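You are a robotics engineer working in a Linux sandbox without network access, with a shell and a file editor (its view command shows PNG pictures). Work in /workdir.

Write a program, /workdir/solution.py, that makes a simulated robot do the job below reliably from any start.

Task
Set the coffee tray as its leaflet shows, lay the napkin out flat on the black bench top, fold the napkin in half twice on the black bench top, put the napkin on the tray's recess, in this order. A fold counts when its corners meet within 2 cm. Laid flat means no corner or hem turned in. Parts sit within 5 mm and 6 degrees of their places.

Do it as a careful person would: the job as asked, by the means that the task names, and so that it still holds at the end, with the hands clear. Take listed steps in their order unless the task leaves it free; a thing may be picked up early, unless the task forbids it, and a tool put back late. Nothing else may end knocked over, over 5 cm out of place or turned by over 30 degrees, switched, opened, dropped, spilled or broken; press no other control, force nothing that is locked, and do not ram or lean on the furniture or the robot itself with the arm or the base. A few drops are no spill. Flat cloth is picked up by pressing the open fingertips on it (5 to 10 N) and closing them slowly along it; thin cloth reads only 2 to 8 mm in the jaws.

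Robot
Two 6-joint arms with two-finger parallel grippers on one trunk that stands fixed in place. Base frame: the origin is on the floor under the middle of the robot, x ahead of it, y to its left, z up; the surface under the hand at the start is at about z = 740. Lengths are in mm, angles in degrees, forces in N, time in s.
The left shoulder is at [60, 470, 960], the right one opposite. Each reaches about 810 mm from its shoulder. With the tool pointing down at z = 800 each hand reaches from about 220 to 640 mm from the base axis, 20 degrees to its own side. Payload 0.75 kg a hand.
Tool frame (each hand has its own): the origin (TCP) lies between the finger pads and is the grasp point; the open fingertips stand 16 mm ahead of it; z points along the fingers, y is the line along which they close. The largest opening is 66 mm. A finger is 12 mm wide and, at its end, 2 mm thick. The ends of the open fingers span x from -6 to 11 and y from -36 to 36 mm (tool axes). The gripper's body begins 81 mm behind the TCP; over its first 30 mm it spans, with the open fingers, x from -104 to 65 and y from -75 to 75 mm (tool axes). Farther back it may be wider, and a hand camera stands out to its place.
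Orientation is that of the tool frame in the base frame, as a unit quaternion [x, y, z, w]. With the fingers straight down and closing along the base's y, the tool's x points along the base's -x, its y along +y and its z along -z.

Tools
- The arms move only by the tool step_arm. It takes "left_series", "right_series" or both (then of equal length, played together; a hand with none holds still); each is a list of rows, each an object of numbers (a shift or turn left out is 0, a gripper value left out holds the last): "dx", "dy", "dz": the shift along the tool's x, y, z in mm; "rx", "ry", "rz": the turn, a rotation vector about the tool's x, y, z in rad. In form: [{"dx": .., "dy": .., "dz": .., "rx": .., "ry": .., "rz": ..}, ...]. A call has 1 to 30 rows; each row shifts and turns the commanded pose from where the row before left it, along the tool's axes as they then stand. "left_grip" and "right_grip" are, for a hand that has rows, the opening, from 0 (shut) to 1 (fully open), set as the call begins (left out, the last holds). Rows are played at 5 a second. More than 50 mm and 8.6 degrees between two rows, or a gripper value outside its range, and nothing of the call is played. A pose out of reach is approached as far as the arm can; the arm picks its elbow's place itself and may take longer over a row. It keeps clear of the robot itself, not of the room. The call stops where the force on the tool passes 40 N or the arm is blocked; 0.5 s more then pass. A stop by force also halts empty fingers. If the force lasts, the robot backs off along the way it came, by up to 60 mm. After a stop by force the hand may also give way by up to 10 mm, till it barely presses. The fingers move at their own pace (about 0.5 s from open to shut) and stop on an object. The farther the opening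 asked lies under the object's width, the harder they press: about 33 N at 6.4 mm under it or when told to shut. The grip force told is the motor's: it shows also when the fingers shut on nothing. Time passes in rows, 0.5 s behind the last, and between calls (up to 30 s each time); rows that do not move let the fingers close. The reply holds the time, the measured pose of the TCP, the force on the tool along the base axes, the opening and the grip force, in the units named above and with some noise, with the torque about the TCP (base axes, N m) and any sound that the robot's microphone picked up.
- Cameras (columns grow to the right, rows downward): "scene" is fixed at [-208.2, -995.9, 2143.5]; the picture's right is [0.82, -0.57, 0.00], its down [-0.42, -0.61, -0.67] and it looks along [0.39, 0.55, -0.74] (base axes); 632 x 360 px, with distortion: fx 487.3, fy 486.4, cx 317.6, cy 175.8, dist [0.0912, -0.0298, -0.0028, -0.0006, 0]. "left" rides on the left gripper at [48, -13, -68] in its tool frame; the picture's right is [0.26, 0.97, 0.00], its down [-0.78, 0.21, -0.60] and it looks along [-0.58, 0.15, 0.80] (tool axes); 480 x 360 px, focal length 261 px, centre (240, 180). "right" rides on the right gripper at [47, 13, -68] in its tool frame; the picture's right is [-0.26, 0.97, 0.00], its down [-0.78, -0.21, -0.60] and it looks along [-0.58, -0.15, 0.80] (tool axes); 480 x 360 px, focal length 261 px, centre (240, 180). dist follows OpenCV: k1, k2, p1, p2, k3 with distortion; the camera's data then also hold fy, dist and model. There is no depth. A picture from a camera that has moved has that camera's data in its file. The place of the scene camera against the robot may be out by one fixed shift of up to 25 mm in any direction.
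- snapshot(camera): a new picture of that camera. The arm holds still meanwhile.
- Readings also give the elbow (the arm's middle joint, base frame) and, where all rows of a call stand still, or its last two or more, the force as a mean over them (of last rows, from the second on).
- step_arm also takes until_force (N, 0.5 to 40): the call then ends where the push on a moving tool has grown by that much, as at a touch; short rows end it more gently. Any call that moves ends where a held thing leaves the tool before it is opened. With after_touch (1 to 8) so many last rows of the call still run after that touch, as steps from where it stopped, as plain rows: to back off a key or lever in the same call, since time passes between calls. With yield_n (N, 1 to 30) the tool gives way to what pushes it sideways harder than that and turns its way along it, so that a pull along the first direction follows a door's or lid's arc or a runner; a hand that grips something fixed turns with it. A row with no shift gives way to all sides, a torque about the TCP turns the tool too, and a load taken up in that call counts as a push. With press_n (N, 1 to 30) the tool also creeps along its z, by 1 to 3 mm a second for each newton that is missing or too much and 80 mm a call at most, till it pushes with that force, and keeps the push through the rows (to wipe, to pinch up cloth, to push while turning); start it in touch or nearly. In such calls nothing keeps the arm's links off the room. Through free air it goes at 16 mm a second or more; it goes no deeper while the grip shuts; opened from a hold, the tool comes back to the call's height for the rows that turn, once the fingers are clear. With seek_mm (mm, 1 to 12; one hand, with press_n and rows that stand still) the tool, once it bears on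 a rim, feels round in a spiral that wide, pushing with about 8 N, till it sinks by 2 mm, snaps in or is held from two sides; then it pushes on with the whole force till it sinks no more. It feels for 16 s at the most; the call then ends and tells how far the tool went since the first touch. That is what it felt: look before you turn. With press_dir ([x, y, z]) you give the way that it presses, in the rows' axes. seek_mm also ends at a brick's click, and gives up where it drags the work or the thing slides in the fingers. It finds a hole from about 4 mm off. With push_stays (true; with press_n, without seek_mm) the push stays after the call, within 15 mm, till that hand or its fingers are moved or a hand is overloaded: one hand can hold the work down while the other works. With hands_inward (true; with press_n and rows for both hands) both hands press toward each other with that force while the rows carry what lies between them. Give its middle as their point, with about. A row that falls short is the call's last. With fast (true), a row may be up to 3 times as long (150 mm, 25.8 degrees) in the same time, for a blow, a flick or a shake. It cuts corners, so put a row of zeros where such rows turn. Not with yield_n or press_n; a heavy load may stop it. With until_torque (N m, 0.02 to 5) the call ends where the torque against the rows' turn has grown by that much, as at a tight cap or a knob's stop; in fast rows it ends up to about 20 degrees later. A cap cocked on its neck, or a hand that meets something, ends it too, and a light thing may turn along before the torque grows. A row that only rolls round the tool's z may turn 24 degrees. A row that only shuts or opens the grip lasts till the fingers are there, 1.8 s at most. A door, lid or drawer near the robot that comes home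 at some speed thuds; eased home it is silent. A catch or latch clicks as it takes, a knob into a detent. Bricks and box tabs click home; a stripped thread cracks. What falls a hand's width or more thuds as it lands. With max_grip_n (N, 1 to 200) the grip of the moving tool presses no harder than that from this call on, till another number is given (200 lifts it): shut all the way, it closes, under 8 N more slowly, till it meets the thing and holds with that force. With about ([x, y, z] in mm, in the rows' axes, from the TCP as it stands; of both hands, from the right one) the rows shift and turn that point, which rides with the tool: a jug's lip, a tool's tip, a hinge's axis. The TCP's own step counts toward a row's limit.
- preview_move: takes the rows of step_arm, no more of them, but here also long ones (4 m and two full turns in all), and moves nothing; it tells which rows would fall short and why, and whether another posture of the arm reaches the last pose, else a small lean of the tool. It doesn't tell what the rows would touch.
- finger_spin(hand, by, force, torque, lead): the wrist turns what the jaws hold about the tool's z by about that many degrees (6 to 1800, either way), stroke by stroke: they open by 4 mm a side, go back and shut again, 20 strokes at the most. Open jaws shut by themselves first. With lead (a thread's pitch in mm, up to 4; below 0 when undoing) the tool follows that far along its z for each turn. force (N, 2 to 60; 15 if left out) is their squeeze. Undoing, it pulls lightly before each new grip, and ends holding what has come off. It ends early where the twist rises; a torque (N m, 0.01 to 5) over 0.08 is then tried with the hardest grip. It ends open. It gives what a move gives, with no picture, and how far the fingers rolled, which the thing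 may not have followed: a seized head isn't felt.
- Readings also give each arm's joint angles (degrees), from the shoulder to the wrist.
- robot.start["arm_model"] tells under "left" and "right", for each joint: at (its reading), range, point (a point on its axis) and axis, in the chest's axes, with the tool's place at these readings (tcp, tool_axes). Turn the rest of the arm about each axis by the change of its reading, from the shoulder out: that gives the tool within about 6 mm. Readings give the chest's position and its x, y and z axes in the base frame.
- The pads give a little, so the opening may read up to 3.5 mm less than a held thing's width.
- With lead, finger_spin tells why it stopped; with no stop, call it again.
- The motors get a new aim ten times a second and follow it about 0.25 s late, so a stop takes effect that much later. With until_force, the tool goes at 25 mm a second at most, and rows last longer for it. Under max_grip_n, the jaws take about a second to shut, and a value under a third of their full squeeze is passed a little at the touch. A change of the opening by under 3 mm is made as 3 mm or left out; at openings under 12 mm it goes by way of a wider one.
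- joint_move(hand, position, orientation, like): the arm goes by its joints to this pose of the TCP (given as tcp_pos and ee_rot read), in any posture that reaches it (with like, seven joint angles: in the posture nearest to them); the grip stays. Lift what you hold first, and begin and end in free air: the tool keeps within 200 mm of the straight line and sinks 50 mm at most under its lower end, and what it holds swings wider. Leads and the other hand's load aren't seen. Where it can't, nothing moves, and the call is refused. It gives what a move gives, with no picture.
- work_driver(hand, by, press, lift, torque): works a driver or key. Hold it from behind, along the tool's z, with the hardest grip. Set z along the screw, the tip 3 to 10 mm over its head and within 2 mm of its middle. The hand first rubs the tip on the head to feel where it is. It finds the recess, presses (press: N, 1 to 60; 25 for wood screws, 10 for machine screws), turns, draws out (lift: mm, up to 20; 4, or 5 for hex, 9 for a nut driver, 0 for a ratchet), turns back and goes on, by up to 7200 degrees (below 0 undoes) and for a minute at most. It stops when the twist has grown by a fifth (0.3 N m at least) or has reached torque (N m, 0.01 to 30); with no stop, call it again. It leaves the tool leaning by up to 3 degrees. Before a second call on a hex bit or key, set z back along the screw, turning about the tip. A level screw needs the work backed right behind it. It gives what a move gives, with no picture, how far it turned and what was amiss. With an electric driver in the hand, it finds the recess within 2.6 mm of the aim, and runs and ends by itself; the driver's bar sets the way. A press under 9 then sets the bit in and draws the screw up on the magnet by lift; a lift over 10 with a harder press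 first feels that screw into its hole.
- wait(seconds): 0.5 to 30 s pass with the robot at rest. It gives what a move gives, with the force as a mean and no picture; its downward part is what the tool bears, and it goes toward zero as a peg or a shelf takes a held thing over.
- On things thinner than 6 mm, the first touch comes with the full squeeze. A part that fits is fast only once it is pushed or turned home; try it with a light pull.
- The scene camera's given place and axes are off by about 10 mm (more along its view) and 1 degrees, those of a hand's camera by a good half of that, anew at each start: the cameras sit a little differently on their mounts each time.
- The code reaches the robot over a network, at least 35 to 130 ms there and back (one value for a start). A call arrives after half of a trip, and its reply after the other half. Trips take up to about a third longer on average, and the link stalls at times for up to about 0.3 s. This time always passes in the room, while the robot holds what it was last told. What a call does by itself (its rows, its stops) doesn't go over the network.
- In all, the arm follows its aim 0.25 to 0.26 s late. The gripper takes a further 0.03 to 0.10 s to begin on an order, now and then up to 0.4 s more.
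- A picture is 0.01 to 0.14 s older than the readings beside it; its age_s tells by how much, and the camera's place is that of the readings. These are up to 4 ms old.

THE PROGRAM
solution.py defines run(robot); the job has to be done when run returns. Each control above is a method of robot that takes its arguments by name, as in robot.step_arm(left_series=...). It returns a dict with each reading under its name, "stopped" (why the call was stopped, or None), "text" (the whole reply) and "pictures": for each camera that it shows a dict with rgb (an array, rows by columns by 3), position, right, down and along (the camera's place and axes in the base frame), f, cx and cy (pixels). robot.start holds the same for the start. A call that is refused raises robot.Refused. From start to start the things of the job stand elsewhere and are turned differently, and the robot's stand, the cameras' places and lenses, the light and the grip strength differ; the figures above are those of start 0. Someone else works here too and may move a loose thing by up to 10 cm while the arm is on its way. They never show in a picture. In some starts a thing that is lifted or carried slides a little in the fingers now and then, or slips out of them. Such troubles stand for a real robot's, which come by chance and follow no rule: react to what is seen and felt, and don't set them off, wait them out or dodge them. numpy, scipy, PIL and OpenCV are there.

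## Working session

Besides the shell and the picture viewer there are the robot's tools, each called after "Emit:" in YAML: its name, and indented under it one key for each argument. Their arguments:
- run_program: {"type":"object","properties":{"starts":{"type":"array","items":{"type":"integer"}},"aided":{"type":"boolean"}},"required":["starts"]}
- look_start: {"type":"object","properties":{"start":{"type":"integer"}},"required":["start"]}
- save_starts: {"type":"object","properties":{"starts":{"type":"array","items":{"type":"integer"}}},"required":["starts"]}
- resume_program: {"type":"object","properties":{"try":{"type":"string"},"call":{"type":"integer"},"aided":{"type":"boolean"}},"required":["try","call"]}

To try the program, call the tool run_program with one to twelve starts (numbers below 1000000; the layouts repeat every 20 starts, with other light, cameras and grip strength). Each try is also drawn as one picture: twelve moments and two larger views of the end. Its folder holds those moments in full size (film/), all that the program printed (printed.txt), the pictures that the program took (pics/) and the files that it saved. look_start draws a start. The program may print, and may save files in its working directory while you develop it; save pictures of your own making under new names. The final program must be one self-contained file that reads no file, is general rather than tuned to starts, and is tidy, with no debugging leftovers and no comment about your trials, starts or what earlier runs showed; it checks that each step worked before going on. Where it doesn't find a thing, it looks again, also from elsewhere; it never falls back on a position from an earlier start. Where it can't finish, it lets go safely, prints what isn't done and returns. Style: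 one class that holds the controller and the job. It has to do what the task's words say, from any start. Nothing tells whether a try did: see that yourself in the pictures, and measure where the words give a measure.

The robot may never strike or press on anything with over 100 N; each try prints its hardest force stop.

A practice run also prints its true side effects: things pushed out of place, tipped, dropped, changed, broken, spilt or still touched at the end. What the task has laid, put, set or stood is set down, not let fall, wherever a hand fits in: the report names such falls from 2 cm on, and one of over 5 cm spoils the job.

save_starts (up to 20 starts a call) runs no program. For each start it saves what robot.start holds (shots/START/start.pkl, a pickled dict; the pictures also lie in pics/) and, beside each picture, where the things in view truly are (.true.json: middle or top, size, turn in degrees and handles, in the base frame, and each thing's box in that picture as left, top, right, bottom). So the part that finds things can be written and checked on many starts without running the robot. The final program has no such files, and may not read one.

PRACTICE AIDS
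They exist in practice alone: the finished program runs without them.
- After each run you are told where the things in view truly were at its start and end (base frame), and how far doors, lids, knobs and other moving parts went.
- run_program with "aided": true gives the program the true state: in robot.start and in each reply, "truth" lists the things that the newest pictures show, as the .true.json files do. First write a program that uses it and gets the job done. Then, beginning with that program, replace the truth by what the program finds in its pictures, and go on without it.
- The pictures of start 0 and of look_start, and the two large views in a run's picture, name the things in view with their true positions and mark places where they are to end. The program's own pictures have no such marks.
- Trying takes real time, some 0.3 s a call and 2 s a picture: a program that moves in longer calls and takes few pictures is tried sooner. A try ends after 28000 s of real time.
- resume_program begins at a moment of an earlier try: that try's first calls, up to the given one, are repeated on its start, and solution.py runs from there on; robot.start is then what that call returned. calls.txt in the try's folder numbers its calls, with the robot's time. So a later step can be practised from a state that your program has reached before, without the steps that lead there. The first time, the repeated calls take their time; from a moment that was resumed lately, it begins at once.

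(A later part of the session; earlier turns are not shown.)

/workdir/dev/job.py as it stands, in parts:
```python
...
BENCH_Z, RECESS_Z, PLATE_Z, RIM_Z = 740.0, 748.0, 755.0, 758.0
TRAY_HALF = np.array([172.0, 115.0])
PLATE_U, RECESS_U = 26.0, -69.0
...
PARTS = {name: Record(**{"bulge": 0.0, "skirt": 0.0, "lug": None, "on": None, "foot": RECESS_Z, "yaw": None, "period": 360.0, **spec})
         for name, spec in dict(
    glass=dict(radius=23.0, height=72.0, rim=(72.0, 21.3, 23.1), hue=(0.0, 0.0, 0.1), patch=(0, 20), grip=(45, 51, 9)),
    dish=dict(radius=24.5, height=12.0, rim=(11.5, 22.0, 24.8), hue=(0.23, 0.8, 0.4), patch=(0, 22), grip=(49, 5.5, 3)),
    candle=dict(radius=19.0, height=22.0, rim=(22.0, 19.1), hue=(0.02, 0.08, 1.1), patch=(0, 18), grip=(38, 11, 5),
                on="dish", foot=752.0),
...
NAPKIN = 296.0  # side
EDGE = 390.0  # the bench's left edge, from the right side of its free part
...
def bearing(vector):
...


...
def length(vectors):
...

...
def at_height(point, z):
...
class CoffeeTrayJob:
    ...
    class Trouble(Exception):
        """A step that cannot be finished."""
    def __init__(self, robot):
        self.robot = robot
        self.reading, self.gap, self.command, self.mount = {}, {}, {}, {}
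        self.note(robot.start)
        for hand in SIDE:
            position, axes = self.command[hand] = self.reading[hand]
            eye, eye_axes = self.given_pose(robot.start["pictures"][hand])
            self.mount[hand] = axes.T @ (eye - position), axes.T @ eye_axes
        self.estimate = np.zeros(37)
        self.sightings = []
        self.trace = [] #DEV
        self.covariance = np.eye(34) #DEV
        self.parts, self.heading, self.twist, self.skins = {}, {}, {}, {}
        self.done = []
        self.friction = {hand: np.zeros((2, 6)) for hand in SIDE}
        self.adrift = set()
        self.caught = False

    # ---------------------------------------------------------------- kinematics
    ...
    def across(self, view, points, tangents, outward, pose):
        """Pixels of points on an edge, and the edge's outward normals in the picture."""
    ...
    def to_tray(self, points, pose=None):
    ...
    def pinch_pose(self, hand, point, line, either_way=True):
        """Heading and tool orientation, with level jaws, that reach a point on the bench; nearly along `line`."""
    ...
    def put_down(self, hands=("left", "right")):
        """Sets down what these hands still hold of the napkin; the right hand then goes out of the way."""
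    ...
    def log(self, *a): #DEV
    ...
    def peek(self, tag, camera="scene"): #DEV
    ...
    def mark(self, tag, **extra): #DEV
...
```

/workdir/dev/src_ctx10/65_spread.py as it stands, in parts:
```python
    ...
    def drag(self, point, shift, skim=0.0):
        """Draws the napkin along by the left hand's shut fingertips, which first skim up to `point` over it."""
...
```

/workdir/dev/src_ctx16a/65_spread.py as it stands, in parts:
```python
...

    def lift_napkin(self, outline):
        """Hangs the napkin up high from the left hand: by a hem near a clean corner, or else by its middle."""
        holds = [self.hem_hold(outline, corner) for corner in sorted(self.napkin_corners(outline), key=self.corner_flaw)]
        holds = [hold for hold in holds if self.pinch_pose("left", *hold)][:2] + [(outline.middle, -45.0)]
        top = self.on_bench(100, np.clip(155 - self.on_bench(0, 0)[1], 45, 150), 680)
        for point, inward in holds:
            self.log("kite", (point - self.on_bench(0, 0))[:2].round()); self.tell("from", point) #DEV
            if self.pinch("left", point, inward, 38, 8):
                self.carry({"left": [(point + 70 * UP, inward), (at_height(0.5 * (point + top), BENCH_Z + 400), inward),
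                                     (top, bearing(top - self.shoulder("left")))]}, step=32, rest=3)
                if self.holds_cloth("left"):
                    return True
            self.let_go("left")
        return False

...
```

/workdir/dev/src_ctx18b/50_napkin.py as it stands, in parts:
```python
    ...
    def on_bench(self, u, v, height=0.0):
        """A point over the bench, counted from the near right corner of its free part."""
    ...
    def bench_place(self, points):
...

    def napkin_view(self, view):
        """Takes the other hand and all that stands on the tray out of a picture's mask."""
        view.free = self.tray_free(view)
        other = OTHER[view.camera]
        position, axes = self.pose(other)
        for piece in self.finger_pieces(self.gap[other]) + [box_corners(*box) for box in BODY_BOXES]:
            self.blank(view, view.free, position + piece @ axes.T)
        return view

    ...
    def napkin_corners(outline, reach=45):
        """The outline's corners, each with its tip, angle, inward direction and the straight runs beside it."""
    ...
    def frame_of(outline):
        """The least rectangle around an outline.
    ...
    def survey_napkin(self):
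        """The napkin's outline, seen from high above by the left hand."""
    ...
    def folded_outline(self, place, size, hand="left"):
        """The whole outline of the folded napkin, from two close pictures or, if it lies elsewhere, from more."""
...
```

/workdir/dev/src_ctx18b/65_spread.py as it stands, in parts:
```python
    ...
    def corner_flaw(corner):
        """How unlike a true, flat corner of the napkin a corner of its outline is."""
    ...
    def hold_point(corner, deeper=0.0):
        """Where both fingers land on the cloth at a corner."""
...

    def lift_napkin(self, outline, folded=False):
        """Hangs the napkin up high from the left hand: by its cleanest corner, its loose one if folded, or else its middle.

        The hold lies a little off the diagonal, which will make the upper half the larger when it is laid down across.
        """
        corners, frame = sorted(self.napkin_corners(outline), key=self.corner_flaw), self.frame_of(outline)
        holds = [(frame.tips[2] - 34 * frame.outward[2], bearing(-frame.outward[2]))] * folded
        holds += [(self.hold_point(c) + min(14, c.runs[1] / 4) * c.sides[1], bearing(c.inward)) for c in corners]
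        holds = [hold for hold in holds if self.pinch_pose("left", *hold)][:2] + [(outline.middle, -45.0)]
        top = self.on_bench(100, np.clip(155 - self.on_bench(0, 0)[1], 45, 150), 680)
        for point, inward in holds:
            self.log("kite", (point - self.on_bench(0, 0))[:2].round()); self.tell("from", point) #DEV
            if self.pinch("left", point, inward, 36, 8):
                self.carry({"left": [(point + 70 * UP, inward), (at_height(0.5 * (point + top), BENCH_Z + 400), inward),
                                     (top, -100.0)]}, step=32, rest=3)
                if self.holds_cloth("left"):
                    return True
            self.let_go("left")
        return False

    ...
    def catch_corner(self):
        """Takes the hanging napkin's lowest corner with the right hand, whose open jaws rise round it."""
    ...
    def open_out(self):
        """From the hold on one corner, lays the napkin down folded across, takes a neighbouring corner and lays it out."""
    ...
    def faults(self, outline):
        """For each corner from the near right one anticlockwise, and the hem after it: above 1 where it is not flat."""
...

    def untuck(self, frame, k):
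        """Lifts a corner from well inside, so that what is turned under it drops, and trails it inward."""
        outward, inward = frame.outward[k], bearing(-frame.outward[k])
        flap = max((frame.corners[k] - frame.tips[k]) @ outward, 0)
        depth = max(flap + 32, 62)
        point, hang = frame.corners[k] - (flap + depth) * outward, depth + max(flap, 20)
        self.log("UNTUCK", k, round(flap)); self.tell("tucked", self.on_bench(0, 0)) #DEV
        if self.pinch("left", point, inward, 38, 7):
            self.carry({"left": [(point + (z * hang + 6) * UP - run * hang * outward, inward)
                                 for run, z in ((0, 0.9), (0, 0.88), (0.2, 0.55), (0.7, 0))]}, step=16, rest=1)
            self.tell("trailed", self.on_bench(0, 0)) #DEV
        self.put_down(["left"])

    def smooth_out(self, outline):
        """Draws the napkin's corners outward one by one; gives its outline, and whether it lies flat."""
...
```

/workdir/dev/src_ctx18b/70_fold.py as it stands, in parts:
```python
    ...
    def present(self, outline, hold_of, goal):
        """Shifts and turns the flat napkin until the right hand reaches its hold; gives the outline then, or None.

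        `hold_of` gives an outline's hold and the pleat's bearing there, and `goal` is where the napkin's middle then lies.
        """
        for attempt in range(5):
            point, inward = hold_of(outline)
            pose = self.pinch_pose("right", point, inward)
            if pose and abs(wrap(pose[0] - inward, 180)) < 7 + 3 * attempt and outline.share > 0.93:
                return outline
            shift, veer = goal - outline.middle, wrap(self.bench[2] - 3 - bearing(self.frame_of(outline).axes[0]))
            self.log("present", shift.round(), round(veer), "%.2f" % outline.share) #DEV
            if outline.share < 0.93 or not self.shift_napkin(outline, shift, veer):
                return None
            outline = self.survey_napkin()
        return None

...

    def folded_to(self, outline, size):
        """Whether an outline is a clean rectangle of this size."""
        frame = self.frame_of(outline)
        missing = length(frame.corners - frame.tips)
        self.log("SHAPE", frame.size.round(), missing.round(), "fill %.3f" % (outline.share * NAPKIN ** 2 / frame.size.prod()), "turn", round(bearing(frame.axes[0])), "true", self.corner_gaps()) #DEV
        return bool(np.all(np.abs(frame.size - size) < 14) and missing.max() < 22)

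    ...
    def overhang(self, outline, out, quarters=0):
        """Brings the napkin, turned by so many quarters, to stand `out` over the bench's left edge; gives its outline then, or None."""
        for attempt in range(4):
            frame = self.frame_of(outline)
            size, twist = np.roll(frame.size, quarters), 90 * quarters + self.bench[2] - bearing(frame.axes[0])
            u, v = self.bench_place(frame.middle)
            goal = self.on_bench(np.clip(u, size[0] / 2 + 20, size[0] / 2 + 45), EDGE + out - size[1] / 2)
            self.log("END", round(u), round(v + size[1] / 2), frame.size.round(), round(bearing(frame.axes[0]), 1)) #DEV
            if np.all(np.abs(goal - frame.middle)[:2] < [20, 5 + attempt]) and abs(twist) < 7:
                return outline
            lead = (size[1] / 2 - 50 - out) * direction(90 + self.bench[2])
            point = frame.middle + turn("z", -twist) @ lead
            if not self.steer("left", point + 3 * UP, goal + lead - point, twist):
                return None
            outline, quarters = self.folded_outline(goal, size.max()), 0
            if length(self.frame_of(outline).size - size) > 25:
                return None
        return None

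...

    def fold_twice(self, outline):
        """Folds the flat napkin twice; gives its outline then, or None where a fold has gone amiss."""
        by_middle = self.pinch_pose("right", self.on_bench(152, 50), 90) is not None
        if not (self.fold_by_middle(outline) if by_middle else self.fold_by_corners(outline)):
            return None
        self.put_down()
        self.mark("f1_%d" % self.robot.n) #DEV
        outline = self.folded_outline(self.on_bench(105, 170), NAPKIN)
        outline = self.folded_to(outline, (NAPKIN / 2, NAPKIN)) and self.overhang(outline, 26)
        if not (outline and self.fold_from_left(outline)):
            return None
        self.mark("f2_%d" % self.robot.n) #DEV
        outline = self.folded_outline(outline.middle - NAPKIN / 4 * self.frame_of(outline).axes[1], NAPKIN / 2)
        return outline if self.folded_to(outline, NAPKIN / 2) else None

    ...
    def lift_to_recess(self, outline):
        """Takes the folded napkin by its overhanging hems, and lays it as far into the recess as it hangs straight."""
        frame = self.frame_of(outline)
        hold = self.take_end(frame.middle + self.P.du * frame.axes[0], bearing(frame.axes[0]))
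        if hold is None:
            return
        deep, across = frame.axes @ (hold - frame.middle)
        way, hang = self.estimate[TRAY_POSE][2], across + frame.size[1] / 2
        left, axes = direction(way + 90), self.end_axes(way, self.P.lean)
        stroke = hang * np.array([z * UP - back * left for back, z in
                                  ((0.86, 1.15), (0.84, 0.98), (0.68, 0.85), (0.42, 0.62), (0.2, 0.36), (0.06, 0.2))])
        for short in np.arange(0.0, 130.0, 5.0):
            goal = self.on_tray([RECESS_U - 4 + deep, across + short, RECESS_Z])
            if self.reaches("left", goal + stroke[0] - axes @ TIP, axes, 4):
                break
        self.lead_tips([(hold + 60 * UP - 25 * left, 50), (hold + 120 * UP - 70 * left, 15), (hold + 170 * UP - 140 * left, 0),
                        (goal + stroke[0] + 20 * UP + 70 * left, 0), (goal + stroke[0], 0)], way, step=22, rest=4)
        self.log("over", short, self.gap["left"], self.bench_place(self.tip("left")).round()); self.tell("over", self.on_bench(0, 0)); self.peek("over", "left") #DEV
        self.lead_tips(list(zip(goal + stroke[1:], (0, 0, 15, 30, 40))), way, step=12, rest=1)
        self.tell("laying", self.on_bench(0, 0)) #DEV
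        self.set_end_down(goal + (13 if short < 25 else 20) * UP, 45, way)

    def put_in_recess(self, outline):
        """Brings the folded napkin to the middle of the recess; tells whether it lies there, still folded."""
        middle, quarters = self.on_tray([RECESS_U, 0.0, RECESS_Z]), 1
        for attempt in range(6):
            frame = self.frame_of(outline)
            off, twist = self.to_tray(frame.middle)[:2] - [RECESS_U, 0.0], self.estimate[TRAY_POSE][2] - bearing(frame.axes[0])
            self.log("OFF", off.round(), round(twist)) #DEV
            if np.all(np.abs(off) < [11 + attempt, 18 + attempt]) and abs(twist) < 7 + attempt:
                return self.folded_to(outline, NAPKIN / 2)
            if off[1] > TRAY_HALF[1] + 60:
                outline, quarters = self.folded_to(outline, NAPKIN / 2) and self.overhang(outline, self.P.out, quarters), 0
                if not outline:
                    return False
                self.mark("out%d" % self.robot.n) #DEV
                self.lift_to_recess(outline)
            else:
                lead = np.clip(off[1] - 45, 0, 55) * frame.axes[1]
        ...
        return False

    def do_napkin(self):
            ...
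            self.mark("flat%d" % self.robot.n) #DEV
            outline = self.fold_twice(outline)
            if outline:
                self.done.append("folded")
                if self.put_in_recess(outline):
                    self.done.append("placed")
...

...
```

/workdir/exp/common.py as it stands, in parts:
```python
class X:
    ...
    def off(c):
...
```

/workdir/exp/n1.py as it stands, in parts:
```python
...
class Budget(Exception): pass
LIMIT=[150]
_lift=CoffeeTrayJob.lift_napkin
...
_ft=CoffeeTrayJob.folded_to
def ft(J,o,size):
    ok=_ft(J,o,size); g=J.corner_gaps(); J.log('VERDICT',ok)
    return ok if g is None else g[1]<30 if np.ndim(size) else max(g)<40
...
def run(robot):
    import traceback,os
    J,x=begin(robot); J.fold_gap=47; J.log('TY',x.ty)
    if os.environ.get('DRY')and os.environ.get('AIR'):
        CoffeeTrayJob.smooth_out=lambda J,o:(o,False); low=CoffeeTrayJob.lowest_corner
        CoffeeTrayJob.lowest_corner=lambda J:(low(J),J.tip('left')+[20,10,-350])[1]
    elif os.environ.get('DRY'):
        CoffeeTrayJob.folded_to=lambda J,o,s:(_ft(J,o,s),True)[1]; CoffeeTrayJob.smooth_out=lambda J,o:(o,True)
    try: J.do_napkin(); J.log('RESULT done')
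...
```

```bash
cd /workdir; python3 - <<'E'
import re
p='src/70_fold.py'; s=open(p).read()
s=s.replace("self.P.du * frame","15 * frame").replace("self.P.lean","58").replace("self.P.out","30")
s=s.replace("""; self.peek("over", "left") #DEV"""," #DEV")
s=s.replace("""        return bool(np.all(np.abs(frame.size - size) < 14) and missing.max() < 22)""",
"""        return bool(np.all(np.abs(frame.size - size - 2.5) < 10 + leeway) and missing.max() < 21 + leeway)""")
s=s.replace("""    def folded_to(self, outline, size):
        \"\"\"Whether an outline is a clean rectangle of this size.\"\"\"""","""    def folded_to(self, outline, size, leeway=0.0):
        \"\"\"Whether an outline is a clean rectangle of this size.\"\"\"""")
s=s.replace("""np.all(np.abs(goal - frame.middle)[:2] < [20, 5 + attempt])""","""np.all(np.abs(goal - frame.middle)[:2] < [20, 6 + attempt])""")
s=s.replace("""    def fold_twice(self, outline):""","""    def fold_twice(self, outline, leeway):""")
s=s.replace("""        self.mark("f1_%d" % self.robot.n) #DEV
        outline = self.folded_outline(self.on_bench(105, 170), NAPKIN)
        outline = self.folded_to(outline, (NAPKIN / 2, NAPKIN)) and""","""        self.mark("f1_%d" % self.robot.n) #DEV
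        outline, self.next_corner = self.folded_outline(self.on_bench(105, 170), NAPKIN), 2
        outline = self.folded_to(outline, (NAPKIN / 2, NAPKIN), leeway) and""")
s=s.replace("""        return outline if self.folded_to(outline, NAPKIN / 2) else None""","""        self.next_corner = 1
        return outline if self.folded_to(outline, NAPKIN / 2, leeway + 1) else None""")
s=s.replace("""    def put_in_recess(self, outline):""","""    def put_in_recess(self, outline, leeway):""")
s=s.replace("""                return self.folded_to(outline, NAPKIN / 2)
            if off[1] > TRAY_HALF[1] + 60:
                outline, quarters = self.folded_to(outline, NAPKIN / 2) and self.overhang(outline, 30, quarters), 0
""","""                return self.folded_to(outline, NAPKIN / 2, leeway + 2)
            if off[1] > TRAY_HALF[1] + 60:
                outline = self.folded_to(outline, NAPKIN / 2, leeway + 2) and self.overhang(outline, 30, quarters)
                quarters, self.next_corner = 0, 2
""")
s=s.replace("""        for attempt in range(5):
            self.done = [step for step in self.done if step in PARTS]
            outline = self.lay_flat(attempt > 0)""","""        for attempt in range(7):
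            self.done = [step for step in self.done if step in PARTS]
            outline, leeway = self.lay_flat(), max(attempt - 2, 0)""")
s=s.replace("outline = self.fold_twice(outline)","outline = self.fold_twice(outline, leeway)").replace("if self.put_in_recess(outline):","if self.put_in_recess(outline, leeway):")
open(p,'w').write(s)

p='src/10_arm.py'; s=open(p).read()
s=s.replace("        self.caught = False\n","        self.caught, self.next_corner = False, None\n",1)
open(p,'w').write(s)

p='src/65_spread.py'; s=open(p).read()
a=s.index("    def lift_napkin"); b=s.index("        top = self.on_bench(100, np.clip")
s=s[:a]+'''    def lift_napkin(self, outline):
        """Hangs the napkin up high from the left hand: by the corner chosen before, by its cleanest one, or else by its middle.

        The hold lies a little off the diagonal, which will make the upper half the larger when it is laid down across.
        """
        chosen = outline.middle if self.next_corner is None else self.frame_of(outline).tips[self.next_corner]
        corners = sorted(self.napkin_corners(outline), key=lambda c: (length(c.tip - chosen) > 22, self.corner_flaw(c)))
        holds = [(self.on_floor(self.hold_point(c) + min(14, c.runs[1] / 4) * c.sides[1]), bearing(c.inward)) for c in corners]
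        holds = [hold for hold in holds if self.supported(hold[0]) and self.pinch_pose("left", *hold)][:2]
        holds += [(self.on_floor(outline.middle + 0.6 * share * (outline.points[outline.points[:, 1].argmax()] - outline.middle)), -45.0)
                  for share in (0, 1)]
        self.next_corner = None
'''+s[b:]
a=s.index("    def untuck")
s=s[:a]+'''    def smooth_out(self, outline, bound):
        """Draws the napkin's corners outward one by one; gives its outline, and whether its faults came under the bound."""
        worked, least = np.zeros(4, int), np.inf
        while True:
            corners, hems = faults = self.faults(outline)
            least = np.minimum(least, faults)
            edges = self.bench_place(outline.points).min(0)
            if least.max() < bound and faults.max() < 1.25 * bound and outline.share > 0.945 and edges[0] > -12 and edges[1] > -3:
                return outline, True
            lasting = least[0] > np.maximum(np.take((9.0, 1.5, 0.0), worked, mode="clip"), bound)
            if lasting.any() or least[1].max() > max(4.3 - 0.9 * worked.sum(), 1.2, bound) or worked.sum() > 4:
                self.next_corner = (corners.argmax() + 2) % 4
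                return outline, False
            frame = self.frame_of(outline)
            short = np.sqrt(2) * NAPKIN - length(frame.tips - np.roll(frame.tips, 2, 0))
            need = np.minimum(corners, 2.5) + 0.5 * (hems + np.roll(hems, 1)) + short / 18
            k = int(np.argmax(need - 1.2 * worked))
            stroke = np.clip(0.8 * short[k] + 8, 26, 45)
            ends = self.bench_place(frame.tips + (stroke - 6) * frame.outward)
            cramped = (ends[:, 0] < -8) | (ends[:, 1] < 2) | (ends[:, 1] > EDGE - 10)
            for j in sorted((k + np.array([0, 2, 1, 3])) % 4, key=lambda j: cramped[j]):
                if self.drag(frame.tips[j] - 16 * frame.outward[j], stroke * frame.outward[j], 30.0):
                    break
            self.log("DRAG", k, j, need.round(1), cramped * 1, round(stroke)) #DEV
            worked[j] += 1
            outline = self.survey_napkin()

    def lay_flat(self):
        """Works the napkin until it lies flat, and gives its outline."""
        for cycle in range(12):
            self.put_down()
            outline = self.survey_napkin()
            self.mark("c%d" % self.robot.n) #DEV
            if outline.share > 0.78:
                outline, flat = self.smooth_out(outline, np.interp(cycle, (3, 6, 10), (0.88, 1.05, 2.0)))
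                if flat:
                    return outline
            if self.lift_napkin(outline) and self.catch_corner():
                self.open_out()
        raise self.Trouble("the napkin could not be laid flat")
'''
open(p,'w').write(s)

p='src/50_napkin.py'; s=open(p).read()
s=s.replace('''    def napkin_view(self''','''    def on_floor(self, point):
        """The point of the bench, or of the tray's recess, that lies under another."""
        return at_height(point, RECESS_Z if np.all(np.abs(self.to_tray(point)[:2]) < TRAY_HALF) else BENCH_Z)

    def supported(self, point):
        """Whether both open fingers find the bench or the recess's floor under them at this point."""
        u, v = self.bench_place(point)
        rim = np.abs(self.to_tray(point)[:2] - [RECESS_U, 0.0]) - [95.0, 107.0]
        return u > 0 and v < EDGE - 16 and abs(rim.max() - 4) > 18

    def napkin_view(self''',1)
open(p,'w').write(s)

p='exp/n1.py'; s=open(p).read()
s=s.replace("LIMIT=[150]","LIMIT=[175]").replace("def ft(J,o,size):\n    ok=_ft(J,o,size)","def ft(J,o,size,*a):\n    ok=_ft(J,o,size,*a)").replace("smooth_out=lambda J,o:","smooth_out=lambda J,o,b:").replace("lambda J,o,s:(_ft","lambda J,o,s,*a:(_ft")
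s=s.replace("J.fold_gap=47; ","J.next_corner=None; ")
open(p,'w').write(s)
E
cat dev/go.sh; dev/go.sh exp/n1.py 2>&1 | tail -20; grep -n "self\.P\b" src/*.py
```

```text
#!/bin/bash
# go.sh exp/X.py : build and dry-run on a flat napkin
cd /workdir; python3 dev/build.py $1; DRY="048_start7 flat" timeout 500 python3 dev/dry.py 048_start7 158 2>&1 | tail -${2:-4}
dry ok: calls 647 rows 3866 cpu 12
```

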